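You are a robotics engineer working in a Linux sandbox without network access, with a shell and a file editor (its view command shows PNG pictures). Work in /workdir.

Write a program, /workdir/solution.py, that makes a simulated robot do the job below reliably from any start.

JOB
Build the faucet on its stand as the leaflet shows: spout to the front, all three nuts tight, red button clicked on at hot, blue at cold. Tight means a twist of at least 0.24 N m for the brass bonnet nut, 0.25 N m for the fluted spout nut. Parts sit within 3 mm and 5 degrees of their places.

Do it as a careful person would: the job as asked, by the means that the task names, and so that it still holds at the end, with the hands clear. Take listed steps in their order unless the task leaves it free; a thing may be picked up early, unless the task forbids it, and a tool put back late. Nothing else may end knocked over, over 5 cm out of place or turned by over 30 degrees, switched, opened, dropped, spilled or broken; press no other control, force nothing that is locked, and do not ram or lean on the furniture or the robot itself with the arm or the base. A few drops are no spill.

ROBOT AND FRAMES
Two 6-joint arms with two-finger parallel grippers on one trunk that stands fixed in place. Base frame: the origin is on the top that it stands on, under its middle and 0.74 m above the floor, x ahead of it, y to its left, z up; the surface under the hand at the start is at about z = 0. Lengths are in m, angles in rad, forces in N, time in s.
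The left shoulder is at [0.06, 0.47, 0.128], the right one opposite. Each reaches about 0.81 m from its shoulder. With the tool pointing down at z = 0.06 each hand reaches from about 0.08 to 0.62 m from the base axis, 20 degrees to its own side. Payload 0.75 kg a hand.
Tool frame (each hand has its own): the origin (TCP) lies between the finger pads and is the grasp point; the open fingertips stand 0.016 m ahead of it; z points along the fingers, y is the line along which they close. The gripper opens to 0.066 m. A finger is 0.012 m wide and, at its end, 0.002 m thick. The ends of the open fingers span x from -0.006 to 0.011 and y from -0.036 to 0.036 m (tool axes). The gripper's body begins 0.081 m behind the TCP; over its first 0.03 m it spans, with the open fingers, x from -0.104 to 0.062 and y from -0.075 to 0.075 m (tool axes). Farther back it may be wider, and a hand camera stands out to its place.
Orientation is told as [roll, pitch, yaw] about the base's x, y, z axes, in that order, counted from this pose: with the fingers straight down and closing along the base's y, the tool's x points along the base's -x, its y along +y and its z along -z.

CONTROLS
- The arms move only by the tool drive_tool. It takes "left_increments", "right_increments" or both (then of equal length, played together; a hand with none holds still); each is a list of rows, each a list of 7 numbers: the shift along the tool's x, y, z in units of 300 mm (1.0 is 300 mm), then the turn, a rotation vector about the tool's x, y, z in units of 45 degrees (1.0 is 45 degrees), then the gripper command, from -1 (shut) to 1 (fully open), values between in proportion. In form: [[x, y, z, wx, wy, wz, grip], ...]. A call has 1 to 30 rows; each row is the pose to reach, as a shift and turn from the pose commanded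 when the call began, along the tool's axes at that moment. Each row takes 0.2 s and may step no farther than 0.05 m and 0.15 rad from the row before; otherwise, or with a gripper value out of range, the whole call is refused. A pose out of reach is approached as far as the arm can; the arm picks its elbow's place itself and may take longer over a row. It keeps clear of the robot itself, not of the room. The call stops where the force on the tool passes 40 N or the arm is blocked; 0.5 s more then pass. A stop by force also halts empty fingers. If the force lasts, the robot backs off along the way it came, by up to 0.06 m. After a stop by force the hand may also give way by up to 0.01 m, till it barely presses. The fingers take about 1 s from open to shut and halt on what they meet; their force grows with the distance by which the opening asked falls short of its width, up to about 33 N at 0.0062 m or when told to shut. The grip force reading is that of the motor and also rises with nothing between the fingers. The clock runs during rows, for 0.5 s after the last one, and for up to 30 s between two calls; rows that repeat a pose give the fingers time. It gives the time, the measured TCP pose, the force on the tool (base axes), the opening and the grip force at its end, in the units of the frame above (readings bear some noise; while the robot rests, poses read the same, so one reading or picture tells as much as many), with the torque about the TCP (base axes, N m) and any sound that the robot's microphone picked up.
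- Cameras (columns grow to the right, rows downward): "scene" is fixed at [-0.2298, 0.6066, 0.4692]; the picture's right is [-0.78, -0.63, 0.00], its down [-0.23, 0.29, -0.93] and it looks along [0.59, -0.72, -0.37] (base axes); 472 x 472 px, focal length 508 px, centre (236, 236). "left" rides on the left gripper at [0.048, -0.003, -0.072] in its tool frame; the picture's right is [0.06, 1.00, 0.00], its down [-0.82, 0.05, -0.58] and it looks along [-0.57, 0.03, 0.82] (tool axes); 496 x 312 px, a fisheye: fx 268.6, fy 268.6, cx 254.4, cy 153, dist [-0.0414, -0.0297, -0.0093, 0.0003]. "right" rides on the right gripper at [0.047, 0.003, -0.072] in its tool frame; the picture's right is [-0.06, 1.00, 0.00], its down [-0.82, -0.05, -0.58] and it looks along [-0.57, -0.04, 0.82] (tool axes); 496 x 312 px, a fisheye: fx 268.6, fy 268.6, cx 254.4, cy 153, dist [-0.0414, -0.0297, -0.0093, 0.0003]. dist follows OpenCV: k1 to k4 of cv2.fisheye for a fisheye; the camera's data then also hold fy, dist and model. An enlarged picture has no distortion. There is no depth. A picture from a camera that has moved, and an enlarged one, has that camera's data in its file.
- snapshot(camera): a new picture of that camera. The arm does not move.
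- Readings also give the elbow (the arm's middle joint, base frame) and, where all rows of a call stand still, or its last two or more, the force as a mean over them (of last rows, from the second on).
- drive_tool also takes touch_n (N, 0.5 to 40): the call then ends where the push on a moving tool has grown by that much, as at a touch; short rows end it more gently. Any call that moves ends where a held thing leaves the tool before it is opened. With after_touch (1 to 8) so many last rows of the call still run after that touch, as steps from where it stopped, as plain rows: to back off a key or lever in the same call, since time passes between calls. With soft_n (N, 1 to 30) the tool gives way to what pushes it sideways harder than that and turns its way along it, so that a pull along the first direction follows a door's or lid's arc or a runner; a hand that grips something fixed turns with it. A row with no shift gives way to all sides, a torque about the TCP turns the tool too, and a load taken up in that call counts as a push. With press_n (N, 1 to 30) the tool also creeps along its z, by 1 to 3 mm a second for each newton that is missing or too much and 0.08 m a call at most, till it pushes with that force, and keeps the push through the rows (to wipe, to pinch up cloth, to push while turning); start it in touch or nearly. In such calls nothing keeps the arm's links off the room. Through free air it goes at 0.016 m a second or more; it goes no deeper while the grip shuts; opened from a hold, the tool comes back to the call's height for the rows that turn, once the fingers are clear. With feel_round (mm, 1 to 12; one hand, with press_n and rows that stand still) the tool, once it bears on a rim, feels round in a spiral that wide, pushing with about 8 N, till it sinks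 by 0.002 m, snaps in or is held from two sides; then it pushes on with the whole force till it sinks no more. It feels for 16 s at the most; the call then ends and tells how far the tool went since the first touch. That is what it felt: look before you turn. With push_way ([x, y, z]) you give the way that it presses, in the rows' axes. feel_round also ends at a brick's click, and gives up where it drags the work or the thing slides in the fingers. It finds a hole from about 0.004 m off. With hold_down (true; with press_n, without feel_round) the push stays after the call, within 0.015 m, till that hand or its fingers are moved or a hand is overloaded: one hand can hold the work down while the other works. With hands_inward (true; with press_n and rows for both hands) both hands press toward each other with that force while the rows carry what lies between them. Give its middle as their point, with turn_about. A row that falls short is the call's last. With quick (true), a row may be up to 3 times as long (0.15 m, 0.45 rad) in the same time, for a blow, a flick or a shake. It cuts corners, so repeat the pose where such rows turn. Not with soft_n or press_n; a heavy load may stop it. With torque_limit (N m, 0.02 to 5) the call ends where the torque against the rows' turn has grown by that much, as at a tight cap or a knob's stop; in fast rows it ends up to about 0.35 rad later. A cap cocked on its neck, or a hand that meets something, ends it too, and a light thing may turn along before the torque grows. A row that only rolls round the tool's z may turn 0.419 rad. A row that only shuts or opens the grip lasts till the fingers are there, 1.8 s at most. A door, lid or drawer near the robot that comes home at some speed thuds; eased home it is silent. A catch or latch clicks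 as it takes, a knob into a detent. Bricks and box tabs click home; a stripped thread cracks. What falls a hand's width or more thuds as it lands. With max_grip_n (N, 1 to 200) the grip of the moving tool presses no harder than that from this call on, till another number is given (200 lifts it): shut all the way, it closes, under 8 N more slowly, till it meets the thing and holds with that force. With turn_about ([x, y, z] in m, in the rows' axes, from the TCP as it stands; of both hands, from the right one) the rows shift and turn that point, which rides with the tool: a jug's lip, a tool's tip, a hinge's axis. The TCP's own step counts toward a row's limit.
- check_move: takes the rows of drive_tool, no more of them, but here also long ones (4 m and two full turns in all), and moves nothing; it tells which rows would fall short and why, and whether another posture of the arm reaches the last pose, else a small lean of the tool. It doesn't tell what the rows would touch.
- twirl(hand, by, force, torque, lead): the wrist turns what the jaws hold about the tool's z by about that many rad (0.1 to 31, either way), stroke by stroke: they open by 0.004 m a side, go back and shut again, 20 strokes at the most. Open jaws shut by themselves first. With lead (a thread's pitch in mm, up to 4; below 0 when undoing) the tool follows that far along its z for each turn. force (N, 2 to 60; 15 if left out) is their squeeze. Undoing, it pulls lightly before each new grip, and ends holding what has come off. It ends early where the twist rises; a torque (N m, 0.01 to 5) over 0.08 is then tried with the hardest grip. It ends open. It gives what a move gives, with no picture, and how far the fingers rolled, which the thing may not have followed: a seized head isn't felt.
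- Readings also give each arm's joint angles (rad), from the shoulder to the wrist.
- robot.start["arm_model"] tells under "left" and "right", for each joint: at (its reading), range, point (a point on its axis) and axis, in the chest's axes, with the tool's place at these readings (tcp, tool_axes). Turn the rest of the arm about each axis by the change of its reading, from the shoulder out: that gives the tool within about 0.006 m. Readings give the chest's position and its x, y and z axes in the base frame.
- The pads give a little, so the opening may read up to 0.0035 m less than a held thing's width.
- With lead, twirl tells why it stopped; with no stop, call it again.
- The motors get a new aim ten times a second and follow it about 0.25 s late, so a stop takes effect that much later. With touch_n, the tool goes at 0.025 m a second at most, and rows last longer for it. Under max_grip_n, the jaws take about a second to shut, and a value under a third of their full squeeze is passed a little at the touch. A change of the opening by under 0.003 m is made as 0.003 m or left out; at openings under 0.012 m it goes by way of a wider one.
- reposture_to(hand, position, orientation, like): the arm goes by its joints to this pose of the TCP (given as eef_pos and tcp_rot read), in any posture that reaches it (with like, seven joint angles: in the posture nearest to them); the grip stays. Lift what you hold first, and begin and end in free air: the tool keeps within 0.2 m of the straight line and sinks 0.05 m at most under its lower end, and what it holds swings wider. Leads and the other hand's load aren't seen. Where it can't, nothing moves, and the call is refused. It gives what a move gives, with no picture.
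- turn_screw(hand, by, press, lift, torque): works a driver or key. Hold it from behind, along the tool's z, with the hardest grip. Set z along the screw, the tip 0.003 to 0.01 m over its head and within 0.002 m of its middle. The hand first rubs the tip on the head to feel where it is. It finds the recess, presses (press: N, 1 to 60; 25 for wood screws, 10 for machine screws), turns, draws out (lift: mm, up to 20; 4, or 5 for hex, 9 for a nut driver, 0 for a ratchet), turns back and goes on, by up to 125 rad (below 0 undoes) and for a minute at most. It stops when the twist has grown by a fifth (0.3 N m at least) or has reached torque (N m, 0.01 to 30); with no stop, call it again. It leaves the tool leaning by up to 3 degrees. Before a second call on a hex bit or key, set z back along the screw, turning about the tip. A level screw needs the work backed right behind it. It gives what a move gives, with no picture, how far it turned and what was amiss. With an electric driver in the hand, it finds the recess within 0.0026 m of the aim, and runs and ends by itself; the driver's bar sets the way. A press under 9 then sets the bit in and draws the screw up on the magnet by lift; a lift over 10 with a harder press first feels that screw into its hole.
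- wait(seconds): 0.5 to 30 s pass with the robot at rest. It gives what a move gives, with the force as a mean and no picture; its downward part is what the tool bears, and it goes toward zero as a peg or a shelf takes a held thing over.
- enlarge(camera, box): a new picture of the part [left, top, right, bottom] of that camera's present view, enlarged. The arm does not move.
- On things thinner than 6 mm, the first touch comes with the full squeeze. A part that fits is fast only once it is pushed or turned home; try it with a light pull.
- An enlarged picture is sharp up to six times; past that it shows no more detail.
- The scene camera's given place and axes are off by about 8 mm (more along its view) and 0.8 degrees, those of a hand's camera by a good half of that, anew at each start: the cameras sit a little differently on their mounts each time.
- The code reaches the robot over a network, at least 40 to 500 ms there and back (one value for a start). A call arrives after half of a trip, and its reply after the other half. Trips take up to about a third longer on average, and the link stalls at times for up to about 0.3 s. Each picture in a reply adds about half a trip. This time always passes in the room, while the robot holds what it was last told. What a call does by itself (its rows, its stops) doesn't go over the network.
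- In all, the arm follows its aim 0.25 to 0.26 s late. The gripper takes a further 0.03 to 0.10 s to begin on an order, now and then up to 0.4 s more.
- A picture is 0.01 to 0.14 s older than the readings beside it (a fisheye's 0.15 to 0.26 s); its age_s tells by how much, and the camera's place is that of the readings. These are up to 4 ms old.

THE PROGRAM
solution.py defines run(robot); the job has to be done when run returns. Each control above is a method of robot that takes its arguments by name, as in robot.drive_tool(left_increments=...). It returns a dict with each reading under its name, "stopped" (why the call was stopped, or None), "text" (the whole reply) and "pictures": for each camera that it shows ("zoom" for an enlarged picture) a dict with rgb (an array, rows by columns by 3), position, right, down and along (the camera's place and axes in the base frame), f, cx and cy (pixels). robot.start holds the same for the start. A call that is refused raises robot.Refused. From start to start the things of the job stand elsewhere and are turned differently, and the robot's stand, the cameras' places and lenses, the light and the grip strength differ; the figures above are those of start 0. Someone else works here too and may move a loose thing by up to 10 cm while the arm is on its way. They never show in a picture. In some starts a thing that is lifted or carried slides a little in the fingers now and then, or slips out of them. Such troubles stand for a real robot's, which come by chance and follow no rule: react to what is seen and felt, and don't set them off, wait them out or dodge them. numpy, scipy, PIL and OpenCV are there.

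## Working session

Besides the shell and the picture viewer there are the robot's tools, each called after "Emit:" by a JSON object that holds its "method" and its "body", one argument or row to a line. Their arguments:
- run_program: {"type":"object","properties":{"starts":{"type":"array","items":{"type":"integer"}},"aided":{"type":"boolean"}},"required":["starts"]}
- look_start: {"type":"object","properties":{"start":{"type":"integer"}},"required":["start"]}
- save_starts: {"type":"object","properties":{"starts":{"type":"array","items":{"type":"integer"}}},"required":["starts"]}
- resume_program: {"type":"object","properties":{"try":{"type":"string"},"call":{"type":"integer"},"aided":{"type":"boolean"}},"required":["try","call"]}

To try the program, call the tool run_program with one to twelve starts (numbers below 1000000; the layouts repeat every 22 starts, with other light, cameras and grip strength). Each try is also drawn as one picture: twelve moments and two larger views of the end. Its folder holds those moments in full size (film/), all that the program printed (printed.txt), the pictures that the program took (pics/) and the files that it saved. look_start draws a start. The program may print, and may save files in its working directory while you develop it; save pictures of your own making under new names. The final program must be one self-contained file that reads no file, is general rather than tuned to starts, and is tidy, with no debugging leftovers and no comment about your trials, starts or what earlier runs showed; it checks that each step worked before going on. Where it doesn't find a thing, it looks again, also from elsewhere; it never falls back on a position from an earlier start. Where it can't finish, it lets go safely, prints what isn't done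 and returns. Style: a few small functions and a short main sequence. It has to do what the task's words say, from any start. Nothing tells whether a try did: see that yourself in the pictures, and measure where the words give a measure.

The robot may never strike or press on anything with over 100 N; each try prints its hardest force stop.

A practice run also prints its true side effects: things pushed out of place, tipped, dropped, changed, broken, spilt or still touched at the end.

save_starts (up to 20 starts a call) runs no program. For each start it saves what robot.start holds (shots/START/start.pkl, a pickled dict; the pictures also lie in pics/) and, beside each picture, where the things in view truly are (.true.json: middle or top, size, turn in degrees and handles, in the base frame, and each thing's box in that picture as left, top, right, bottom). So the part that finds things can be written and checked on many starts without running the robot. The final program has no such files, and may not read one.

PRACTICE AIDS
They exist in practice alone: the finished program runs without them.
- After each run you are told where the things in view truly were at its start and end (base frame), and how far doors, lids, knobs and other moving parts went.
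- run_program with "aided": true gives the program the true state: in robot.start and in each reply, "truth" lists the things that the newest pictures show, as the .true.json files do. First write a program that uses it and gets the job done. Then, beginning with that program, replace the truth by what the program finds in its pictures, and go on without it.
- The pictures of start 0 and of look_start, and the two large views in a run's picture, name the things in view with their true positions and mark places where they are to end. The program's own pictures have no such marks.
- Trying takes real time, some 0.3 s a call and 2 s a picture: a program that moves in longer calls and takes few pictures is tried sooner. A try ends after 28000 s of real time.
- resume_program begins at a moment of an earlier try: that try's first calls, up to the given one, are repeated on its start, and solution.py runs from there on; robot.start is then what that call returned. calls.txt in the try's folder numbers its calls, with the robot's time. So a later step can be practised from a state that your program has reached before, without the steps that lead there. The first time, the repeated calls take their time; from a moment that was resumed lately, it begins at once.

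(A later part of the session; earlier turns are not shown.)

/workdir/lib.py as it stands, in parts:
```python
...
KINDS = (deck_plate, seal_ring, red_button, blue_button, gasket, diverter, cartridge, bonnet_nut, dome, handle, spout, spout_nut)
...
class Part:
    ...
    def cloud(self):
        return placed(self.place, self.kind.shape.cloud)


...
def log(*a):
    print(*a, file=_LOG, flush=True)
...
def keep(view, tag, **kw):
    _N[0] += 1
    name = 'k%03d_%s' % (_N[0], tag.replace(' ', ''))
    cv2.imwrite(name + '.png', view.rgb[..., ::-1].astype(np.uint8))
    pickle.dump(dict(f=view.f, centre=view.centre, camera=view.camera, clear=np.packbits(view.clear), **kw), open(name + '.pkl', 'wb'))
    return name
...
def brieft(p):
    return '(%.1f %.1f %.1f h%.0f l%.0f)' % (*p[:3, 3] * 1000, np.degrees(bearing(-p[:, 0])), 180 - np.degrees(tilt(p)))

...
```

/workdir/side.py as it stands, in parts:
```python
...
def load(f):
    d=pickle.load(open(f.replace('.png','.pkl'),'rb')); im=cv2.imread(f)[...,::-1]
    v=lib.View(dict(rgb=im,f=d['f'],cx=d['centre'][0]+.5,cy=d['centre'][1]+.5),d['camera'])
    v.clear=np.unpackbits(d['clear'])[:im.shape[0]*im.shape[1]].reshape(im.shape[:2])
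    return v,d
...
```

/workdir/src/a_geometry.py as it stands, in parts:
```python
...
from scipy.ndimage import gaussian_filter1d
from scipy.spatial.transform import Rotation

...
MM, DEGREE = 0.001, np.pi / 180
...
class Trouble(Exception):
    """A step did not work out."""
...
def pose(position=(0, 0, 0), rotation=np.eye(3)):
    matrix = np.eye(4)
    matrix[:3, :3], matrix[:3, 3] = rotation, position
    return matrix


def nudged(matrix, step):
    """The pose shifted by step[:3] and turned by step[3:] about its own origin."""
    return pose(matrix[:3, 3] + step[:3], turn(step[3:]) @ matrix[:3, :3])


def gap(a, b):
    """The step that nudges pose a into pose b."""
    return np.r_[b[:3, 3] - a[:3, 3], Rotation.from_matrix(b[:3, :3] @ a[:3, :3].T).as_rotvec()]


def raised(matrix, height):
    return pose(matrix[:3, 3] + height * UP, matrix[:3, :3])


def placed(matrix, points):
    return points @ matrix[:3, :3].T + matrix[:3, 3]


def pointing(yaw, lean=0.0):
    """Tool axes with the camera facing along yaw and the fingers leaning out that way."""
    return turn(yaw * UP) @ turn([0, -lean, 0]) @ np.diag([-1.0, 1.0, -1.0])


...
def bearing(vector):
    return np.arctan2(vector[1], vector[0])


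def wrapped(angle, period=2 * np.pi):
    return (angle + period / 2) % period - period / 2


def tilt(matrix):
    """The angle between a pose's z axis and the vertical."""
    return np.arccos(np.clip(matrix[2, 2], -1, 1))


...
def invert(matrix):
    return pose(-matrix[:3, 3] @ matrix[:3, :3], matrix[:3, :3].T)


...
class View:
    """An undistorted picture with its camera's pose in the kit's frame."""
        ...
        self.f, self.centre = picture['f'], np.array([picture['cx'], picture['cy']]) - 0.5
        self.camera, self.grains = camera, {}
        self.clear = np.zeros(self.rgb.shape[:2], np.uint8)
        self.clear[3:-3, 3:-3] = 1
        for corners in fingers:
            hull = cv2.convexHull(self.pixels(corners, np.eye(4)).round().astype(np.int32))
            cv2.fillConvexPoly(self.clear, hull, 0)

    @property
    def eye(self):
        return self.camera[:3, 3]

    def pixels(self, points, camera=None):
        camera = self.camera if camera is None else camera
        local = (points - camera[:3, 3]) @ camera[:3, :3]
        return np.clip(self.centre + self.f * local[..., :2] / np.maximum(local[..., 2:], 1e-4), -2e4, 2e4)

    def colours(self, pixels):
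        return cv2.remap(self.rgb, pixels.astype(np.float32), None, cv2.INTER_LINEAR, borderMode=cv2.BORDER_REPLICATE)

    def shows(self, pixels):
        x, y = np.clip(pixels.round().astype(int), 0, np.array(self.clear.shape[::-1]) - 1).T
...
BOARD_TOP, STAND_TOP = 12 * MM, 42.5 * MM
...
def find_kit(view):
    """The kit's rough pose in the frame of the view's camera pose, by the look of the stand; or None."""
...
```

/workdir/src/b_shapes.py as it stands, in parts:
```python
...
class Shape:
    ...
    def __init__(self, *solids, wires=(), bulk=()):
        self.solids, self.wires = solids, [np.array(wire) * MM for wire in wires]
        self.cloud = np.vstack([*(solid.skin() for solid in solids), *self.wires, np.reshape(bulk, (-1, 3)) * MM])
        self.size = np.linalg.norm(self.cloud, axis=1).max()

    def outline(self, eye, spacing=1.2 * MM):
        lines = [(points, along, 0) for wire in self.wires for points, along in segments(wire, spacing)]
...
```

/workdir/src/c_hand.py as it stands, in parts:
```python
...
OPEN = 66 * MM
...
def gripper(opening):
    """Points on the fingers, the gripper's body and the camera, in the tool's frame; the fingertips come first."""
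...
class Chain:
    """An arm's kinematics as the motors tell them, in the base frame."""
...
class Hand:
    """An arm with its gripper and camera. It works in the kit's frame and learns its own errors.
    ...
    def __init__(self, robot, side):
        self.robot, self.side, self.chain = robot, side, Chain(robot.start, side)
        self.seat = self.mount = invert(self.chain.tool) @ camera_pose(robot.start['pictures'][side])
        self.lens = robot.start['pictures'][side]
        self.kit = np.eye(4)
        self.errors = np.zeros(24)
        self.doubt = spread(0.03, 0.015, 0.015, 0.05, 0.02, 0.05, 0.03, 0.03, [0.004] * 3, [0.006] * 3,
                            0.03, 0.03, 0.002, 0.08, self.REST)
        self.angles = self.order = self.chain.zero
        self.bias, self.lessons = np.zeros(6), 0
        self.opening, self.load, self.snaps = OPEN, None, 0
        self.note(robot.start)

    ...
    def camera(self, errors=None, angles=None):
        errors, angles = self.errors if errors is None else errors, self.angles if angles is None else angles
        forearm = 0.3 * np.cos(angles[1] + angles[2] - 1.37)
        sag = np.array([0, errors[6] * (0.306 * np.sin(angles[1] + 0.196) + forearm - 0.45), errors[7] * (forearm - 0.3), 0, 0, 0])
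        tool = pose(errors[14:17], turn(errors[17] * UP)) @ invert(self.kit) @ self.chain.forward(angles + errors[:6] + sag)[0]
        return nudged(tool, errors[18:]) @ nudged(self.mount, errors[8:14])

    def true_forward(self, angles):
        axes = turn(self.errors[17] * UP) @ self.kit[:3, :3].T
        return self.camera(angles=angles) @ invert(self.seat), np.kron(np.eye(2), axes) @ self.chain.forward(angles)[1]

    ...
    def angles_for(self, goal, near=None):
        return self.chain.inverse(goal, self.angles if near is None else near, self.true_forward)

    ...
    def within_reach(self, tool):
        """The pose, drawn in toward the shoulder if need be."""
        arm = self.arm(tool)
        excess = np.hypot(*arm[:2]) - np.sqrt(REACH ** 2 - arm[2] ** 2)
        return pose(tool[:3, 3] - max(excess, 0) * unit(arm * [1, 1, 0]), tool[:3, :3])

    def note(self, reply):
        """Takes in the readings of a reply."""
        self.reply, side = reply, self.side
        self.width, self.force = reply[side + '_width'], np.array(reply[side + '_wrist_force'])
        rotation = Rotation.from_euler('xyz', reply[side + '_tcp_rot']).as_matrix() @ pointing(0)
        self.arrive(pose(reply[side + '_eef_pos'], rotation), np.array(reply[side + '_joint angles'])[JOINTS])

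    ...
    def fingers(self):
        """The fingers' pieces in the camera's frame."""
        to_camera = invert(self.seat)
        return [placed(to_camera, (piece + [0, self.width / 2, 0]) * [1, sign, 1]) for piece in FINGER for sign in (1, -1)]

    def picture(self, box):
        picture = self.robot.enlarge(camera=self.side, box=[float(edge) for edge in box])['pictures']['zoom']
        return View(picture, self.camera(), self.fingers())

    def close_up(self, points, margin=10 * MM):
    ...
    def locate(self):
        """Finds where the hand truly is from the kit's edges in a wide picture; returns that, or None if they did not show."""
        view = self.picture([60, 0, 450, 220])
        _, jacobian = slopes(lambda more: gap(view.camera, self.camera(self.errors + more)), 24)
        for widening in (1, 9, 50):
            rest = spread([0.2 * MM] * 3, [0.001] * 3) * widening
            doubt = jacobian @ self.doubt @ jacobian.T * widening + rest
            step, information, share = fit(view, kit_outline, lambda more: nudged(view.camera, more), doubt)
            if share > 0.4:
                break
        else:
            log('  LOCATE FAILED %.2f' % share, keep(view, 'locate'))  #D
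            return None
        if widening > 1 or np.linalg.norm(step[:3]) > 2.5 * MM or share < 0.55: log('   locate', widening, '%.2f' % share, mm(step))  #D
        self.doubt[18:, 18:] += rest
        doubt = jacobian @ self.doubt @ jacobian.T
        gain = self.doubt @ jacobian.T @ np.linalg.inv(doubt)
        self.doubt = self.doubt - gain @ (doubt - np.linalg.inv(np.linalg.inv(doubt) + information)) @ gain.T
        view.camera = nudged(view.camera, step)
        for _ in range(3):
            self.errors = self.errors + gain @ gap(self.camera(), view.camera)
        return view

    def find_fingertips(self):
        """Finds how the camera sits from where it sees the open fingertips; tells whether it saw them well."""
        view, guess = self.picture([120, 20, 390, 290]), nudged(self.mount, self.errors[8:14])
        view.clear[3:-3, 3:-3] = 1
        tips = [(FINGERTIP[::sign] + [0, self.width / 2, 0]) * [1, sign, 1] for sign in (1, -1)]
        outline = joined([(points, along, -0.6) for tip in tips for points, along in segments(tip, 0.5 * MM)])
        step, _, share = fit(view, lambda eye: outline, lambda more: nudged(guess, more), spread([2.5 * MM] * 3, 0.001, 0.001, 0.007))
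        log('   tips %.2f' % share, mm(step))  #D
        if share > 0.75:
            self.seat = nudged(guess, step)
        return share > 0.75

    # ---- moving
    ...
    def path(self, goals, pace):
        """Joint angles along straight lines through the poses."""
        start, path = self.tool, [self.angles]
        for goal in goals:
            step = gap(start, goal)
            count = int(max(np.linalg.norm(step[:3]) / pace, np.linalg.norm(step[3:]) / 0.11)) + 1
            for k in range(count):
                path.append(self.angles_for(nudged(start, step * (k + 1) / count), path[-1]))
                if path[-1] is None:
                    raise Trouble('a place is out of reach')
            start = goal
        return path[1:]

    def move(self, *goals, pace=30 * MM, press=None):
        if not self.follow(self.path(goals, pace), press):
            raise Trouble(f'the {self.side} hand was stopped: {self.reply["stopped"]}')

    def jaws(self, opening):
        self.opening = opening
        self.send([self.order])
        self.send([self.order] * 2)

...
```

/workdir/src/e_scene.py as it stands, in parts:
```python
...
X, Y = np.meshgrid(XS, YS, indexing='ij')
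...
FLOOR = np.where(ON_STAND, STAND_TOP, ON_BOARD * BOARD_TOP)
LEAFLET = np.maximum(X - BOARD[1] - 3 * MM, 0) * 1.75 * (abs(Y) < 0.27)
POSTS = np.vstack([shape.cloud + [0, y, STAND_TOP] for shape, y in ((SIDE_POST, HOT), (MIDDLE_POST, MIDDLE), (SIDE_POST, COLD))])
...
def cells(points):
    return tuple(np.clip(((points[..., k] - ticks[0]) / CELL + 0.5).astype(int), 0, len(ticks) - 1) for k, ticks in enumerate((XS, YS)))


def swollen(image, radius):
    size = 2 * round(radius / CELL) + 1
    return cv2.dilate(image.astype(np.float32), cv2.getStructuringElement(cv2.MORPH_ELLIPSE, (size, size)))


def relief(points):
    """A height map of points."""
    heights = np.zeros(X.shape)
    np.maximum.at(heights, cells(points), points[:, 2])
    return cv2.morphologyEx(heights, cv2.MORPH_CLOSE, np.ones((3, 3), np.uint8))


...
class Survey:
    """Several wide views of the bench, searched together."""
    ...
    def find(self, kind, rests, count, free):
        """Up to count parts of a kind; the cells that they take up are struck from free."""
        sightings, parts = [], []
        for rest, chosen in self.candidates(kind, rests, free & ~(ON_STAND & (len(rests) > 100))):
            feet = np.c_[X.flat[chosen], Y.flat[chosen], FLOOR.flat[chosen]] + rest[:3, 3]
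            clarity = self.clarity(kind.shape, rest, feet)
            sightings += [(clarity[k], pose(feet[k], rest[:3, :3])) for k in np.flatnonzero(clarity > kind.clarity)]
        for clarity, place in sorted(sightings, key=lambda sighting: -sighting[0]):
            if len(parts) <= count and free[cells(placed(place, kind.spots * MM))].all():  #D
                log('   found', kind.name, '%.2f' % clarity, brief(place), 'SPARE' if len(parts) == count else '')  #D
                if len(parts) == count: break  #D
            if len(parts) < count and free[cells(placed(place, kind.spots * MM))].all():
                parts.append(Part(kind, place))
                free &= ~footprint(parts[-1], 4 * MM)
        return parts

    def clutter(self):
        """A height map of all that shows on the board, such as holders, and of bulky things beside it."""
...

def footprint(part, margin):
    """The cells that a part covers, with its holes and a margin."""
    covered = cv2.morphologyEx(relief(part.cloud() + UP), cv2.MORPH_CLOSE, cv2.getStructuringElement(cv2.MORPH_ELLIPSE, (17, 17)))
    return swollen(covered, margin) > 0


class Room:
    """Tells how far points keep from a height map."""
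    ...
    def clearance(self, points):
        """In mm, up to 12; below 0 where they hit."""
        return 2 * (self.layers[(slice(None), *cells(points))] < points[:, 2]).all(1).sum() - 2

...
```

```bash
cd /workdir && ./lg 014 130 | head -34; ./lg 013 130;  ./lg 019 130; ./lg 021 130 | head -34
```

```text
/workdir/runs/014_start0
cartridge at [-42.97 -195.36 11.72] share 0.61 score 0.61
 grasp miss [-0.37 0.38 0.09 0. 0.16 0.2 ]
 shut: width 0.0064 grip 32.6 moved [-0.1 -0.1 -0.2 -0. -0. -0. ]
 grip [2.4 0.48 43.71]
 held [-0.27 -0.05 -2.74 0.03 -2.83 0. ] share 0.53 score 0.23 width 0.0064
 held [-0.01 0.03 0.49 0.03 0.4 0. ] share 0.53 score 0.21 width 0.0064
 approach 4 [0.1 0.88 -0.34 -0.07 -0.1 0.09]
CHECKPOINT cart_over 96
 F 0 part [0.52 -101.44 75.41] tilt [-0.02 -0.19] F [1.4 1. 4.8] w 0.0064 
 F 0 part [1. -101.41 73.81] tilt [-0.11 -0.12] F [0.8 1.1 4.9] w 0.0064 
 F 0 part [1.21 -101.51 73.11] tilt [-0.11 -0.12] F [1.4 -0.8 10.8] w 0.0064 
 F 4 part [1.38 -101.36 72.68] tilt [-0.18 -0.21] F [1.5 1.3 12. ] w 0.0064 
 F 8 part [0.94 -101.29 69.73] tilt [0.02 -0.15] F [1.3 2. 14.6] w 0.0064 
 F 8 part [0.85 -101.39 67.93] tilt [0.01 -0.15] F [2.7 2.9 17.6] w 0.0064 
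 F 8 part [0.99 -101.06 67.52] tilt [-0.02 -0.19] F [1.9 2. 19.8] w 0.0064 
 F 12 part [0.96 -101.24 66.41] tilt [-0.11 -0.11] F [1.5 1.5 20.3] w 0.0064 
 F 16 part [1.03 -101.78 61.58] tilt [0.07 0.11] F [2.6 1.9 20. ] w 0.0064 
 F 12 part [0.75 -101.92 60.01] tilt [0.06 0.27] F [1.3 1.2 19.1] w 0.0064 
 F 12 part [0.61 -101.59 58.24] tilt [0.13 0.36] F [1.7 1.1 19.3] w 0.0064 
 F 12 part [0.52 -101.79 56.24] tilt [0.13 0.37] F [2.1 0.8 20.2] w 0.0064 
 F 12 part [0.73 -101.89 54.24] tilt [0.13 0.37] F [2.3 0.8 20.6] w 0.0064 
 F 12 part [0.73 -101.89 54.04] tilt [0.13 0.37] F [2.8 1.4 25.8] w 0.0064 
 F 16 part [0.87 -101.59 53.06] tilt [-0.06 0.07] F [3.5 2.4 33.9] w 0.0067 
cartridge set [-0.4 -101.9 50.04] share 0.77 ('cartridge', array([0., -101., 87.]), 'z', [0.052, 0.123], 'yaw', -44.0, 'tilt', 2)
CHECKPOINT cart 117
gasket at [-43.17 -252.55 20.59] share 0.84 score 0.50
 grasp miss [0.64 -0.06 1.12 0.07 -0.3 0.21]
 shut: width 0.0244 grip 8.8 moved [0.52 0.37 -0.23 0.06 -0.17 0.05]
 grip [1.84 -0.43 12.65]
 held [0.16 -0.11 0.38 0.05 0.04 0. ] share 0.85 score 0.42 width 0.0244
 held [0.09 0.02 -0.17 -0.07 0.44 0. ] share 0.64 score 0.31 width 0.0244
 approach 2 [-0.26 -0.32 0.61 0.01 -0.09 0.34]
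CHECKPOINT gasket_over 132
/workdir/runs/013_start0
 F 0 part [0.19 -101.46 72.14] tilt [0.01 0.3 ] F [1.6 1.2 4.2] w 0.0221 lead [-2. 10. 12. 3. -9. -1.] tau [0.25 0.95 1.15 -0.1 -0
 F 0 part [0.62 -102.09 70.43] tilt [-0.16 0.45] F [2.2 1.8 12.8] w 0.0221 lead [-2. 13. 15. 8. -15. -4.] tau [0.28 3.73 3.43 -0.0
 F 0 part [0.65 -102.17 69.51] tilt [-0.2 0.41] F [1.9 1.4 14. ] w 0.0221 lead [-2. 15. 15. 8. -17. -4.] tau [0.29 4.22 3.67 -0.04
 F 4 part [0.62 -102.02 66.07] tilt [-0.27 0.17] F [2.6 2.6 12.5] w 0.0221 lead [-2. 26. 13. 6. -3. -3.] tau [0.2 3.59 3.57 0.05 -
 F 4 part [0.97 -101.77 65.35] tilt [-0.35 0.08] F [-0.4 0.5 19.6] w 0.0221 lead [-1. 30. 18. 7. -9. -3.] tau [-0.26 6.6 4.93 0.09
 F 8 part [0.6 -101.99 61.9 ] tilt [-0.07 0.14] F [1.5 2.5 19.9] w 0.0221 lead [0. 38. 20. 3. -4. 1.] tau [-0.07 6.38 5.46 -0.11 -
 F 8 part [0.5 -101.93 58.81] tilt [-0.04 0.19] F [2.3 0.8 20.5] w 0.0221 lead [0. 37. 22. 3. -7. 0.] tau [0.5 6.73 5.46 -0.1 -0.3
 F 8 part [0.55 -102.02 55.1 ] tilt [-0.08 0.15] F [1.9 1.5 19.6] w 0.0221 lead [0. 37. 19. 3. -3. -0.] tau [0.27 6.36 5.24 -0.03 
 F 8 part [0.26 -101.83 54.4 ] tilt [-0.08 0.15] F [0.9 1.6 30.9] w 0.0221 lead [-1. 42. 25. 3. -13. -1.] tau [-0.08 10.24 7.92 -0
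 F 12 part [0.26 -101.73 54.3 ] tilt [-0.08 0.15] F [0.3 1.5 37.6] w 0.0221 lead [-1. 55. 32. 4. -14. -1.] tau [-0.25 12.67 9.6 -0
 #104 drive_tool: stops so far: 1, the hardest at 44 N | stopped in row 2 (right hand): the force on the tool passed its limit at 
 F 16 part [0.47 -101.84 54.67] tilt [-0.24 0.14] F [2.1 2.3 4.4] w 0.0221 lead [1. 7. 7. 2. -4. 2.] tau [0.11 0.8 1.3 0.19 -0.29 
 #105 drive_tool: stops so far: 1, the hardest at 44 N
 #106 drive_tool: stops so far: 1, the hardest at 44 N
 #107 drive_tool: stops so far: 1, the hardest at 44 N
 #108 drive_tool: stops so far: 1, the hardest at 44 N
cartridge set [0.04 -101.12 52.86] share 0.78 ('cartridge', array([-1., -101., 90.]), 'z', [0.055, 0.125], 'yaw', -44.0, 'tilt', 1
CHECKPOINT cart 110
/workdir/runs/019_start0
 spin -7 [0.61 -100.12 81.27] F [0.3 -2.8 0.1] M [-0.11 0.27 1.08] lead6 83 q6 -0.76 w 0.0329 
 spin -7 [0.64 -100.1 81.27] F [0.5 -3.5 -0.2] M [-0.03 0.21 1.18] lead6 86 q6 -0.72 w 0.0331 
 spin -7 [0.57 -100.16 81.37] F [-0.2 -3.5 -0.5] M [0.09 0.2 1.27] lead6 92 q6 -0.68 w 0.0336 
 spin -7 [0.62 -100.13 81.35] F [0.7 -4.8 0.3] M [0.18 0.23 1.34] lead6 96 q6 -0.65 w 0.0338 
 spin -7 [0.53 -99.9 81.44] F [1.2 -0.6 -0.3] M [-0.06 0.26 0.9 ] lead6 80 q6 -0.60 w 0.0345 
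('nut', array([-1., -102., 74.]), 'z', [0.063, 0.085], 'yaw', 8.0, 'tilt', 0)
div at [95.01 -250.1 12.35] share 0.44 score 0.35
 grasp miss [-0.17 0.19 -0.48 -0.05 -0.02 0.02]
 shut: width 0.0115 grip 33.1 moved [0.29 0.1 -0.31 0.03 -0.04 -0.23]
 grip [2.32 0.36 40.17]
 held [-0.29 -0.36 -1.53 0.31 -0.86 0. ] share 0.53 score 0.29 width 0.0115
 held [-0.42 -0.26 -1. 0.12 -0.35 0. ] share 0.44 score 0.24 width 0.0115
 approach 4 [2.12 -0.42 0.79 -0.08 -0.52 0.1 ]
CHECKPOINT div_over 321
 F 0 part [-1.6 0.62 119.25] tilt [0.25 -0.17] F [4.6 6.9 14.5] w 0.0115 
 F 0 part [-1.57 0.73 119.22] tilt [0.19 -0.33] F [2.7 6.2 15.7] w 0.0115 
 F 4 part [-1.28 0.94 119.1 ] tilt [-0.23 -0.67] F [0.9 3.5 17.4] w 0.0115 
 F 8 part [-1.27 0.98 119.09] tilt [-0.25 -0.72] F [1.8 7.6 22.3] w 0.0115 
 F 12 part [-1.26 0.98 118.99] tilt [-0.25 -0.72] F [-0.3 1.6 22.5] w 0.0115 
div set [-1.09 -3.47 120.31] share 0.17 ('diverter', array([101., -8., 19.]), 'z', [0.009, 0.028], 'yaw', -85.0, 'tilt', 90)
CHECKPOINT div 332
ring at [150.83 -245.05 20.4 ] share 0.39 score 0.40
 grasp miss [-1.7 -0.88 -1.58 -0.31 0.41 0.07]
 shut: width 0.0382 grip 18.8 moved [-0.69 -0.2 -1.76 -0. 0.25 0.46]
 grip [3.29 -0.14 15.81]
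 #340 drive_tool: stopped in row 6 (right hand): the held thing left the tool; the commanded pose is now the measured one
 held [3.64 -0.16 2.35 -0.06 0.61 0. ] share 0.06 score 0.02 width 0.0
 held [-1.45 0.78 2.35 0.05 -2.18 0. ] share 0.14 score 0.05 width 0.0
 approach 4 [0.69 -0.36 1.86 -0.16 -0.33 -0.07]
CHECKPOINT ring_over 349
 F 0 part [-0.74 0.52 120.03] tilt [-0.17 -0.34] F [1. 3.6 16.1] w 0.0 
 F 4 part [-0.74 0.52 120.03] tilt [-0.17 -0.34] F [-3. -4. 13.8] w 0.0 
 F 8 part [-0.69 0.54 119.88] tilt [-0.34 -0.47] F [0.4 4.3 23.9] w 0.0 
 F 12 part [-0.69 0.54 119.88] tilt [-0.34 -0.47] F [-1.5 0.3 25.6] w 0.0 
 F 16 part [-0.63 0.56 119.79] tilt [-0.23 -0.5 ] F [0.1 3. 32. ] w 0.0 
ring set [-3.45 -3.78 119.46] share 0.14 ('ring', array([150., -245., 22.]), 'z', [0.02, 0.024], 'yaw', -85.0, 'tilt', 0)
CHECKPOINT ring 360
/workdir/runs/021_start0
share 0.7168141592920354 [0.44 0.33 0.38 -0.08 0.01 0.07]
share 0.8977272727272727 [0.09 0.17 0.31 -0.05 -0.03 -0. ]
share 0.6947368421052632 [-0.07 -0.14 -0.04 -0.02 0.02 0.02]
share 0.48794063079777367 [0.74 -0.12 1.05 0.12 0.09 0.02]
share 0.5612535612535613 [-0.29 0.1 0.61 -0.09 -0.13 -0.04]
hub [148.85 172.48 15.91] 0.6132596685082873
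miss [1.03 0.47 0.52 0.2 -0.27 -0.04]
shut 0.015 [-0.25 -0.14 -1.61 -0.18 -0.11 -0. ]
CHECKPOINT spout_held 433
[148.05 172.69 17.87] [-3.2 2.2 -7.9] 0.015 None
[147.64 172.86 21.46] [-0.5 -0.1 -10.1] 0.015 None
[147.41 173.29 26.7 ] [1. -0.2 -9.9] 0.015 None
[146.79 173.09 34.62] [1. 0.3 -8.4] 0.015 None
[146.62 173.31 44.45] [-0.3 0.4 -9.5] 0.015 None
held [1.33 0.65 -0.34 -1.68 0.64 0.01] 0.6408839779005525
held [0.59 0.39 -0.03 -1.18 0.28 0.01] 0.7845303867403315 ('swing', array([-39., 66., 187.]), 'z', [0.149, 0.224], 'yaw', -148.0, 
 approach 2 [0.47 -0.04 -2.87 0.14 0.1 -0.14]
CHECKPOINT spout_over 444
 aim z 125.1 part [-0.04 -0.63 132.45] tilt [-0.16 0.24] F [5.1 -12.9 1.8] w 0.015 
 aim z 122.0 part [-0.51 -0.14 127.65] tilt [-0.09 0.01] F [4.9 -14.7 1.4] w 0.015 
 F 0 part [-0.43 -0.41 127.55] tilt [-0.11 0.14] F [1.6 -3.3 -1. ] w 0.015 
 wiggle 1.2 part [-0.88 1.41 116.39] tilt [0.59 -1.78] F [-7.1 17.5 -7.5] w 0.0147
 wiggle 1.2 part [-1.76 1.87 110.95] tilt [0.63 -1.95] F [3. -9.2 -0.9] w 0.0131
 wiggle 1.2 part [-0.93 0.87 114.06] tilt [0.72 -1.57] F [8. -18.2 0.8] w 0.0131
 wiggle 1.2 part [-0.87 1. 114.29] tilt [0.63 -1.63] F [6.2 -17. 1.5] w 0.0131
 F 0 part [-0.23 -1.01 103.99] tilt [0.5 -1.09] F [6.1 -14.6 2.2] w 0.0131 
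 F 0 part [-0.44 -0.66 90.94] tilt [0.44 -0.99] F [6.5 -16.4 1.9] w 0.0129 
 F 0 part [0.13 -2.51 90.62] tilt [-0.08 0.1 ] F [4.6 -10.8 10.6] w 0.0126 
 F 0 part [0.11 -2.54 90.56] tilt [-0.01 0.21] F [4.2 -10.7 9. ] w 0.0126 
 F 4 part [0.18 -2.62 90.49] tilt [-0.11 0.15] F [3.3 -9.5 13.8] w 0.0126 
 F 8 part [0.19 -2.72 90.49] tilt [-0.17 0.24] F [4.7 -10.9 16.5] w 0.0126 
CHECKPOINT spout_in 457
spout set [2.77 -7.66 92.94] share 0.10 ('swing', array([-50., 51., 93.]), 'z', [-0.009, 0.195], 'yaw', -129.0, 'tilt', 58)
```

```bash
cd /workdir && ./lg 018 130 | tail -42; ./lg 039 140; ./lg 032 140; ./lg 033 140; ./lg 034 140
```

```text
 spin -140 [0.35 -102.05 84.08] F [-3.2 -3.7 -4.8] M [0.2 -0.47 0.09] lead6 10 q6 0.29 w 0.0311 
 spin -160 [0.23 -102.35 84.09] F [1.2 -1.2 0.5] M [0.31 -0.24 0.09] lead6 8 q6 0.64 w 0.0311 
 spin -180 [-0.36 -102.54 83.93] F [-0.5 0.9 -0.5] M [0.14 -0.39 0.12] lead6 10 q6 0.98 w 0.0311 
 spin -200 [-0.45 -102.52 83.66] F [3.2 2.6 0.5] M [0.4 -0.34 0.13] lead6 7 q6 1.33 w 0.0311 
 spin -220 [-1.01 -102.21 83.55] F [4.3 2.4 0.9] M [0.02 -0.12 0.14] lead6 5 q6 1.68 w 0.0311 
 spin -240 [-1.18 -101.81 83.54] F [2.5 3.6 2.1] M [0.17 -0.16 0.14] lead6 10 q6 2.03 w 0.0311 
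 regrip at [-1.11 -100.01 83.48] -> [-0.31 0.02 0.11 0.01 0.12 0.12] w 0.0311 q6 -2.14
CHECKPOINT nut_s3 256
 spin -20 [-1.03 -99.6 83.67] F [-1.7 -2.9 -1.7] M [-0.24 0.04 0.06] lead6 8 q6 -1.79 w 0.0311 
 spin -40 [-0.36 -99.72 83.66] F [-3.2 -6.8 -4.1] M [0.29 -0.17 0.01] lead6 5 q6 -1.44 w 0.0311 
 spin -60 [0.21 -99.71 83.48] F [-2.4 -4.6 -5. ] M [-0.05 0.05 0.02] lead6 8 q6 -1.09 w 0.0311 
 spin -80 [0.6 -99.92 83.29] F [-2.1 -6.3 -2.1] M [0.13 0.37 0.02] lead6 -4 q6 -0.73 w 0.0311 
 spin -100 [1.07 -100.52 83.19] F [-4.4 -6.3 -4. ] M [0.16 -0.44 0.06] lead6 5 q6 -0.39 w 0.0311 
 spin -120 [1.34 -101. 83.23] F [-4.9 -7.6 -3.5] M [0.38 -0.46 0.08] lead6 4 q6 -0.05 w 0.0311 
 spin -140 [1.38 -101.69 83.22] F [-5.4 -5.9 -3.5] M [0.09 -0.56 0.13] lead6 9 q6 0.29 w 0.0311 
 spin -160 [1.24 -102.16 83.16] F [-1.8 -3.4 -0.1] M [0.35 -0.38 0.14] lead6 5 q6 0.64 w 0.0311 
 spin -180 [0.65 -102.45 82.91] F [-0.3 -0.7 0.2] M [0.45 -0.35 0.16] lead6 7 q6 0.98 w 0.0311 
 spin -200 [0.25 -102.74 82.86] F [0.1 -0.5 0.7] M [0.46 -0.47 0.16] lead6 7 q6 1.33 w 0.0311 
 spin -220 [-0.22 -102.94 82.84] F [4.1 3.1 3.8] M [-0.24 0.31 0.12] lead6 6 q6 1.68 w 0.0311 
 spin -240 [-0.88 -102.83 82.73] F [4.8 4.6 4.9] M [-0.44 0.42 0.06] lead6 5 q6 2.03 w 0.0311 
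 regrip at [-0.39 -99.04 82.9 ] -> [-0.22 -0.97 -0.41 0.02 0.01 0.46] w 0.0311 q6 -2.14
CHECKPOINT nut_s4 274
 spin -20 [-0.13 -100. 82.38] F [2.3 0.4 0.1] M [-0.53 0.32 0.01] lead6 14 q6 -1.79 w 0.0311 
 spin -40 [0.24 -100.34 82.48] F [-3.5 -7.5 -4. ] M [0.55 -0.3 0.04] lead6 4 q6 -1.43 w 0.0311 
 spin -60 [0.51 -100.61 82.19] F [-3.2 -6.9 -3.1] M [0.26 -0.38 0.08] lead6 13 q6 -1.09 w 0.0311 
 spin -80 [0.82 -100.8 82.29] F [-4.3 -6.9 -4. ] M [0.41 -0.47 0.08] lead6 10 q6 -0.74 w 0.0311 
 spin -100 [0.65 -101.4 82.12] F [-4. -7. -5.] M [0.42 -0.44 0.04] lead6 9 q6 -0.39 w 0.0311 
 spin -120 [0.55 -101.79 82.15] F [-5.2 -5.8 -5. ] M [0.19 -0.56 0.11] lead6 14 q6 -0.05 w 0.0311 
 spin -140 [0.67 -101.96 82.16] F [-4.5 -8.1 -4. ] M [0.35 -0.48 0.11] lead6 11 q6 0.29 w 0.0311 
 spin -160 [0.16 -102.08 81.88] F [0.7 1.8 0.4] M [0.15 -0.34 0.08] lead6 11 q6 0.64 w 0.0311 
 spin -180 [-0.04 -102.45 81.7 ] F [-0.4 1.1 0.2] M [0.3 -0.43 0.13] lead6 10 q6 0.98 w 0.0311 
 spin -200 [-0.25 -102.31 81.56] F [0.3 1.2 1.3] M [0.4 -0.46 0.11] lead6 11 q6 1.33 w 0.0311 
 spin -220 [-0.8 -102.03 81.64] F [4.3 5.2 4.1] M [-0.16 0.26 0.11] lead6 11 q6 1.68 w 0.0311 
 spin -240 [-1.36 -101.74 81.34] F [3.7 3.8 3.6] M [-0.01 0.06 0.14] lead6 11 q6 2.02 w 0.0311 
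 regrip at [-0.4 -100.13 80.79] -> [-0.52 0.15 0.2 0.15 0.12 0.63] w 0.0311 q6 -2.15
CHECKPOINT nut_s5 292
 spin -20 [-0.53 -100.07 80.77] F [-0.5 -1.1 0.3] M [-0.51 0.25 0.07] lead6 16 q6 -1.80 w 0.0311 
 spin -40 [-0.24 -100.09 80.87] F [-5.1 -8.3 -3.7] M [0.36 -0.36 0.16] lead6 16 q6 -1.45 w 0.0311 
 spin -60 [0.45 -100.26 80.96] F [-4.7 -6.7 -3.9] M [0.45 -0.22 0.33] lead6 30 q6 -1.12 w 0.0311 
 spin -80 [0.4 -100.24 81.29] F [-1. -2.9 0. ] M [-0.03 0.19 0.95] lead6 68 q6 -0.81 w 0.0324 
CHECKPOINT nut_t 296
('nut', array([-1., -102., 74.]), 'z', [0.063, 0.085], 'yaw', 13.0, 'tilt', 0)
/workdir/runs/039_start0
cap at [109.7 -181.05 12. ] share 0.29 score 0.29
 grasp miss [0.46 0.9 -0.02 -0.11 0.32 0.14]
 shut: width 0.037 grip 33.3 moved [-0.6 -0.4 -0.87 -0.18 0.15 0. ]
 grip [-1.65 0.22 23.15]
 held [-5.1 -0.16 4.32 -0.2 -0.99 -0. ] share 0.41 score 0.18 width 0.037
 over [0.92 -0.89 -0.15 0.08 0.08 -0.13]
CHECKPOINT cap_over 603
 F 0 part [0.16 0.41 127.84] tilt [-0.2 0.19] F [1.4 1.6 3.2] w 0.037 
 F 0 part [0.38 0.51 124.13] tilt [-0.21 0.19] F [1.1 1.5 3.5] w 0.037 
 F 0 part [0.04 -0.21 119.03] tilt [-0.1 0.26] F [1.3 3. 3.1] w 0.037 
 F 0 part [-0.09 -0.4 115.21] tilt [-0.22 0.2 ] F [-0.3 1.5 3.6] w 0.037 
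 F 0 part [0.81 -0.49 112.41] tilt [-0.22 0.2 ] F [0.8 3.9 11.2] w 0.037 
 F 0 part [0.83 -0.44 112.29] tilt [-0.27 0.08] F [2.9 5.6 16.4] w 0.037 
 F 4 part [0.93 -0.4 112.28] tilt [-0.27 -0.03] F [-0.1 0.9 17.4] w 0.037 
CHECKPOINT cap_on 610
 spin -186 [-1.4 3.28 134.28] F [3.1 10.6 -1. ] Mz 0.08 behind 2 q6 2.68 w 0.037 
 spin -240 [-1.45 2.07 133.07] F [8. 15.8 2.2] Mz 0.04 behind 1 q6 2.68 w 0.037 
 spin -240 [-1.36 1.91 131.94] F [10.1 15.6 3. ] Mz 0.04 behind 1 q6 2.68 w 0.037 
 spin -240 [-1.16 1.32 130.06] F [9.9 14.3 3.2] Mz 0.05 behind 1 q6 2.68 w 0.0373 
 spin -240 [-1.55 1.77 128.23] F [5.9 12.4 -1.1] Mz 0.05 behind 9 q6 2.68 w 0.037 
 spin -240 [-1.57 1.49 126.87] F [7.7 13.5 1.2] Mz 0.01 behind 9 q6 2.67 w 0.037 
CHECKPOINT cap_s6 670
 spin -48 [1.27 -0.65 126.64] F [-7.4 -10.3 3.9] Mz 0.2 behind 14 q6 -0.66 w 0.037 
 spin -72 [0.8 -1.48 126.43] F [-7.4 -11.1 3.9] Mz 0.84 behind 52 q6 -0.28 w 0.0375 
CHECKPOINT cap_t 673
cap set [0.97 -0.86 104.54] share 0.54 None
 ('swing', array([-77., 6., 96.]), 'z', [0.06, 0.132], 'yaw', -96.0, 'tilt', 0) None
CHECKPOINT cap 680
/workdir/runs/032_start0
low 0.0168 32.9 [109.29 -82.94 15.74]
flat [109.3 -83.23 11.99] 0.4422535211267606 ('ring', array([108., -84., 14.]), 'z', [0.012, 0.016], 'yaw', -15.0, 'tilt', 0)
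CHECKPOINT flat 540
miss [-0.58 0.07 -0.33 0.14 0.07 -0.25]
grip [1.81 0.67 16.53] [1.1 1.6 10.5]
in 0.0094 0.3 [107.62 -83.35 12.03]
open15 0.0147 0.0 [107.05 -82.98 12.17]
open19 0.0182 0.1 [107.56 -83.23 11.89]
open23 0.0184 0.1 [107.52 -83.37 12.04]
up 0.0184 0.0 [106.11 -83.77 31.89]
up2 0.0184 0.1 [105.22 -83.91 92.23]
CHECKPOINT inside 557
/workdir/runs/033_start0
 over [-0.39 -0.11 0.64 0.18 0.13 -0.16]
post [0.5 -0.2 42.5] 0.18352059925093633
[-0.24 0.5 0.56 0.08 0.02 0.01]
 F 0 part [0.94 -0.32 119.54] tilt [-0.02 0.08] F [1.9 3.6 9.8] w 0.0186 
 F 0 part [1.04 -0.18 119.52] tilt [-0.01 -0.03] F [3.3 6.1 14.7] w 0.0186 
on 0.0186 0.0 [-0.66 -0.45 119.42]
CHECKPOINT on 565
off 0.0136 3.6 [-0.85 -0.29 119.1 ]
('ring', array([-3., 0., 116.]), 'z', [0.104, 0.128], 'yaw', -17.0, 'tilt', 25) ('swing', array([-78., 1., 92.]), 'z', [0.05, 0.135], 'yaw',
CHECKPOINT ring2 572
/workdir/runs/034_start0
1.57 model [-0. -0. 0. 0. -0. -0.] joints [-0.13 0.08 0.17 -0.02 -0.02 0.01] [0.3845, -0.1737, 0.1793] [-0.04, -0.01, 1.63]
 pic [-1.72 -0.41 0.15 0.02 0.1 -0.01] ['stopped', 'text', '1.99 times; it has an f, cx and cy of its own'] [0.38 -0.22 0.25]
 pic [-1.71 -0.4 0.15 0.03 0.09 -0.01] ['stopped', 'text', '1.99 times; it has an f, cx and cy of its own'] [0.38 -0.22 0.25]
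 wait [0.1 0.1 0.9 0.12 -0.11 -0. ]
 #562 snapshot: taken
 snap [-1.48 -0.34 1.1 0.08 0.01 -0.04]
0.5 model [-0. -0. -0. 0. -0. 0.] joints [0.15 0.28 -0. 0.03 0.05 0.03] [0.3886, -0.1738, 0.1785] [-0.019, -0.033, 0.551]
 pic [-0.78 0.44 0.16 0.02 0.06 0.01] ['stopped', 'text', '1.99 times; it has an f, cx and cy of its own'] [0.34 -0.2 0.25]
 pic [-0.67 0.44 0.16 0.02 0.05 0.01] ['stopped', 'text', '1.99 times; it has an f, cx and cy of its own'] [0.34 -0.2 0.25]
 wait [0.2 0.1 0.1 0. 0. 0. ]
 #567 snapshot: taken
 snap [-0.55 0.55 0.28 0.03 0.03 0.01]
-0.5 model [-0. -0. 0. 0. -0. 0.] joints [0.22 -0.11 0.5 0. 0.01 0. ] [0.3889, -0.1753, 0.1785] [0.024, -0.026, -0.443]
 pic [0.83 -0.37 0.18 -0.03 -0.01 0.02] ['stopped', 'text', '1.99 times; it has an f, cx and cy of its own'] [0.34 -0.15 0.25]
 pic [0.73 -0.37 0.18 -0.02 -0.01 0.01] ['stopped', 'text', '1.99 times; it has an f, cx and cy of its own'] [0.34 -0.15 0.25]
 wait [-0.1 -0.2 0.3 0. 0. 0. ]
 #572 snapshot: taken
 snap [0.76 -0.56 0.39 -0. -0.03 0. ]
1.57 model [0. -0. 0. 0. -0. 0.] joints [0.26 0.01 0.12 0.05 0.02 -0.01] [0.3844, -0.1728, 0.1784] [-0.044, 0.0, 1.632]
 pic [-1.82 -0.27 0.09 0.04 0.12 -0.02] ['stopped', 'text', '1.99 times; it has an f, cx and cy of its own'] [0.38 -0.22 0.25]
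 pic [-1.82 -0.27 0.09 0.04 0.12 -0.02] ['stopped', 'text', '1.99 times; it has an f, cx and cy of its own'] [0.38 -0.22 0.25]
 wait [-0.1 -0.2 0.1 0.11 0.01 0. ]
 #577 snapshot: taken
 snap [-2.01 -0.46 0.2 0.05 0.12 -0.02]
```

```bash
cd /workdir && python3 - <<'P'
import re
def sub(f, a, b, n=1):
    s=open(f).read(); assert s.count(a)>=1, (f,a); open(f,'w').write(s.replace(a,b) if n==0 else s.replace(a,b,n))
sub('src/a_geometry.py','from scipy.spatial.transform','from scipy.optimize import linprog\nfrom scipy.spatial.transform')
sub('src/b_shapes.py',"""        self.size = np.linalg.norm(self.cloud, axis=1).max()
""","""        self.size = np.linalg.norm(self.cloud, axis=1).max()
        self.round = len(solids) == 1 and not wires
""")
f='src/c_hand.py'
sub(f,"""        self.robot, self.side, self.chain = robot, side, Chain(robot.start, side)
""","""        self.robot, self.side, self.chain = robot, side, Chain(robot.start, side)
        self.outward = 1 if side == 'left' else -1
""")
sub(f,"""    def picture(self, box):
        picture = self.robot.enlarge(camera=self.side, box=[float(edge) for edge in box])['pictures']['zoom']
        return View(picture, self.camera(), self.fingers())
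""","""    def picture(self, box, hidden=()):
        picture = self.robot.enlarge(camera=self.side, box=[float(edge) for edge in box])['pictures']['zoom']
        return View(picture, self.camera(), [*self.fingers(), *hidden])
""")
sub(f,"""        view = self.picture([60, 0, 450, 220])
""","""        view = self.picture([60, 0, 450, 220], [placed(invert(self.seat), self.load.cloud())] if self.load else [])
""")
sub(f,'''        """Finds how the camera sits from where it sees the open fingertips; tells whether it saw them well."""''',
'''        """How well the open fingertips show, and how the camera sits by that."""''')
sub(f,"""        if share > 0.75:
            self.seat = nudged(guess, step)
        return share > 0.75
""","""        return share, nudged(guess, step)
""")
sub(f,"""    def jaws(self, opening):""","""    def rise(self, height):
        self.move(self.within_reach(raised(self.tool, height)), pace=5 * MM, press=0)

    def jaws(self, opening):""")
sub(f,"""    def note(self, reply):""","""    @property
    def foot(self):
        \"\"\"The height of the held part's foot.\"\"\"
        return (self.tool @ self.load.place)[2, 3]

    def note(self, reply):""")
f='src/e_scene.py'
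sub(f,"parts.append(Part(kind, place))","parts.append(Part(kind, settled(kind.shape, place)))")
sub(f,"""def footprint(part, margin):""",'''def settled(shape, place):
    """The pose that a part takes where it lies across the edge of the board."""
    points = placed(place, shape.cloud)
    floor = FLOOR[cells(points)]
    if np.ptp(floor) != BOARD_TOP:
        return place
    levers = np.c_[np.ones(len(points)), points[:, :2] - place[:2, 3]]
    rise, along_x, along_y = linprog(levers.mean(0), -levers, points[:, 2] - floor, bounds=(None, None)).x
    return nudged(place, np.array([0, 0, rise, along_y, -along_x, 0])) if np.hypot(along_x, along_y) > 0.05 else place


def footprint(part, margin):''')
P
cat > src/f_bench.py <<'E'


class Bench:
    """The two hands, and what they know of the things on the bench."""

    def __init__(self, robot):
        self.hands = Hand(robot, 'right'), Hand(robot, 'left')
        self.loose, self.fitted, self.clutter = [], [], np.zeros(X.shape)
        self.busy = None

    def heights(self, without=None):
        clouds = [part.cloud() for part in self.loose + self.fitted if part is not without]
        return np.maximum.reduce([FLOOR, LEAFLET, relief(np.vstack([POSTS, *clouds]))])

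    def nearest_hand(self, place):
        return min(self.hands, key=lambda hand: np.linalg.norm(place[:3, 3] - hand.shoulder))

    def park(self):
        if self.busy:
            self.travel(self.busy, pose([-0.05, 0.39 * self.busy.outward, 0.26], pointing(-0.5 * self.busy.outward)))
        self.busy = None

    def travel(self, hand, goal):
        """Takes a hand to a pose, over whatever lies between and with the other hand out of the way."""
        if self.busy is not hand:
            self.park()
        self.busy, origin, goal = hand, hand.tool, hand.within_reach(goal)
        end, stretch = hand.angles_for(goal), gap(origin, goal)[:3]
        if end is None:
            raise Trouble('a place is out of reach')
        room = Room(np.maximum(np.maximum(self.heights(), self.clutter), 85 * MM))
        body = np.vstack([gripper(hand.opening), *([hand.load.cloud()] if hand.load else [])])
        shares = np.linspace(0, 1, 2 + int(max(np.linalg.norm(stretch) / 0.025, abs(end - hand.angles).max() / 0.1)))
        way = [pose(origin[:3, 3] + share * stretch, hand.true_forward(hand.angles + share * (end - hand.angles))[0][:3, :3])
               for share in shares]
        lifts = np.array([max(room.lift(placed(tool, body)) + 12 * MM, 0) for tool in way])
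        lifts = (lifts - abs(shares[:, None] - shares) * np.linalg.norm(stretch[:2])).max(1)
        hand.move(*[hand.within_reach(raised(tool, lift)) for tool, lift in zip(way, lifts)], goal)

    def look_from(self, hand, x, y, z, inward, lean=0):
        """A located view from the hand's own side of the bench, or None."""
        hand.opening = OPEN
        self.travel(hand, pose([x, y * hand.outward, z], pointing(-inward * hand.outward, lean)))
        return hand.locate()


# ---------------------------------------------------------------- getting to know the bench

def find_stand(bench):
    right, left = bench.hands
    left.move(pose([0.22, 0.33, 0.27], pointing(-0.5)))
    for x, y, yaw in ((0.33, -0.15, 0), (0.25, -0.1, 0), (0.3, -0.2, 0.5), (0.3, -0.05, -0.5)):
        right.move(pose([x, y, 0.28], pointing(yaw)))
        kit = find_kit(right.picture([20, 0, 490, 200]))
        if kit is not None:
            right.kit = left.kit = kit
            return
    raise Trouble('the stand is nowhere to be seen')


def calibrate(bench):
    """Lets each hand learn its errors from the kit, and where its fingertips are."""
    base = np.zeros(4)
    for hand in bench.hands:
        hand.errors[14:18], sightings = base, []
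        views = [bench.look_from(hand, 0, *where) for where in ((0.2, 0.22, 0), (0.2, 0.22, 0.7), (0.28, 0.2, 1.5), (0.2, 0.17, 0.3, 0.35))]
        for where in ((0.28, 0.14, 0.5), (0.25, 0.16, -0.5), (0.25, 0.14, 1, 0.3), (0.22, 0.14, 0), (0.3, 0.17, 0.2)):
            if sum(share > 0.75 for share, _ in sightings) < 2:
                views.append(bench.look_from(hand, 0, *where))
                sightings.append(hand.find_fingertips())
        share, hand.seat = max(sightings, key=lambda sighting: sighting[0])
        if share < 0.5 or sum(view is not None for view in views) < 3:
            raise Trouble(f'the {hand.side} hand cannot find its bearings')
        base = hand.errors[14:18]


VIEWPOINTS = ((0, 0.17, 0, 0), (0.03, 0.17, 1.2, 0.2), (0.02, 0.27, 1.57, 0), (0.02, 0.38, 1.57, 0), (0.08, 0.28, 0, 0.1),
              (-0.02, 0.27, -0.3, 0), (-0.12, 0.24, 0, 0))


def survey(bench, wanted):
    """Finds the parts that are still to be fitted; it looks again from elsewhere while the wanted kind is missing."""
    views = []
    for back, out in ((0, 0), (-0.07, -0.06), (0.03, 0.06)):
        for hand in sorted(bench.hands, key=lambda hand: hand is not bench.busy):
            views += [bench.look_from(hand, x + back, y + out, 0.19, inward, lean) for x, y, inward, lean in VIEWPOINTS]
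        for view in filter(None, views[-14:]): keep(view, 'wide')  #D
        seen, bench.loose = Survey([view for view in views if view]), []
        free = (LEAFLET == 0) & (swollen(relief(POSTS), 2 * MM) == 0)
        for kind in KINDS:
            missing = kind.count - sum(part.kind is kind for part in bench.fitted)
            for rests in (kind.rests, kind.falls):
                parts = seen.find(kind, rests, missing, free) if missing and rests else []
                bench.loose += parts
                missing -= len(parts)
        bench.clutter = seen.clutter()
        if any(part.kind is wanted for part in bench.loose):
            return
    raise Trouble(f'no {wanted.name} is to be seen')


# ---------------------------------------------------------------- planning

STEEP = (45, -45, 52, -52, 60, -60, 67, -67)


@dataclass
class Carry:
    """A way to take a part to a goal; hold is the tool's pose in the part's frame."""
    hand: Hand
    part: Part
    grip: Grip
    hold: np.ndarray
    goal: np.ndarray


def effort(hand, tool, above, opening, rooms):
    """How awkward it is to come down by so much to a pose; rooms hold what surely and what may be in the way."""
    arm = hand.arm(raised(tool, above))
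    stretch = np.linalg.norm(arm)
    if stretch > 0.592:
        return np.inf
    points = np.vstack([placed(tool, gripper(opening)), placed(raised(tool, above / 2), gripper(OPEN))])
    sure, likely = (room.clearance(points) for room in rooms)
    roll, lean = wrapped(bearing(-tool[:, 0]) - bearing(arm)), np.pi - tilt(tool)
    costs = np.array([(12 - sure) / 4, (12 - likely) / 8, max(stretch - 0.56, 0) / 0.015, roll / 1.3])
    return costs @ costs + lean / 0.12 if sure >= 0 else np.inf


def holds(part, grip):
    """Each way for the fingers to take the part where it lies, with how far the floor keeps them up."""
    for pitch in STEEP if tilt(part.place) > 1 else grip.pitches:
        for spin in grip.spins:
            tool = part.place @ grip.tool(spin, pitch)
            tips = placed(tool, gripper(grip.approach * MM)[:30])
            lift = max((KERBS[cells(tips)] + 0.8 * MM - tips[:, 2]).max(), 0)
            if abs(tool[2, 1]) < 0.25 and lift < 7 * MM:
                yield invert(part.place) @ raised(tool, lift), lift


def plan(bench, part, grip, goals):
    """The least awkward way to take a part to one of the goals, or None."""
    heights = bench.heights(without=part) * (swollen(relief(POSTS), 10 * MM) == 0)
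    rooms = Room(heights), Room(np.maximum(heights, bench.clutter * ~footprint(part, 6 * MM)))
    takes = [(effort(hand, part.place @ hold, 55 * MM, grip.approach * MM, rooms) + lift / (2 * MM), hand, hold)
             for hold, lift in holds(part, grip) for hand in bench.hands]
    least, best = np.inf, None
    for take, hand, hold in sorted(takes, key=lambda option: option[0]):
        for extra, goal in goals:
            if take + extra < least:
                above = max(headroom(bench, goal), 30 * MM)
                total = take + extra + effort(hand, goal @ hold, above, grip.release * MM, rooms)
                if total < least and all(hand.angles_for(place @ hold) is not None for place in (part.place, goal)):
                    least, best = total, Carry(hand, part, grip, hold, goal)
    if best: log('  plan', part.kind.name, best.hand.side, '%.1f' % least, brieft(part.place @ best.hold), '->', brieft(best.goal @ best.hold))  #D
    return best
E
```

```text
(no output)
```

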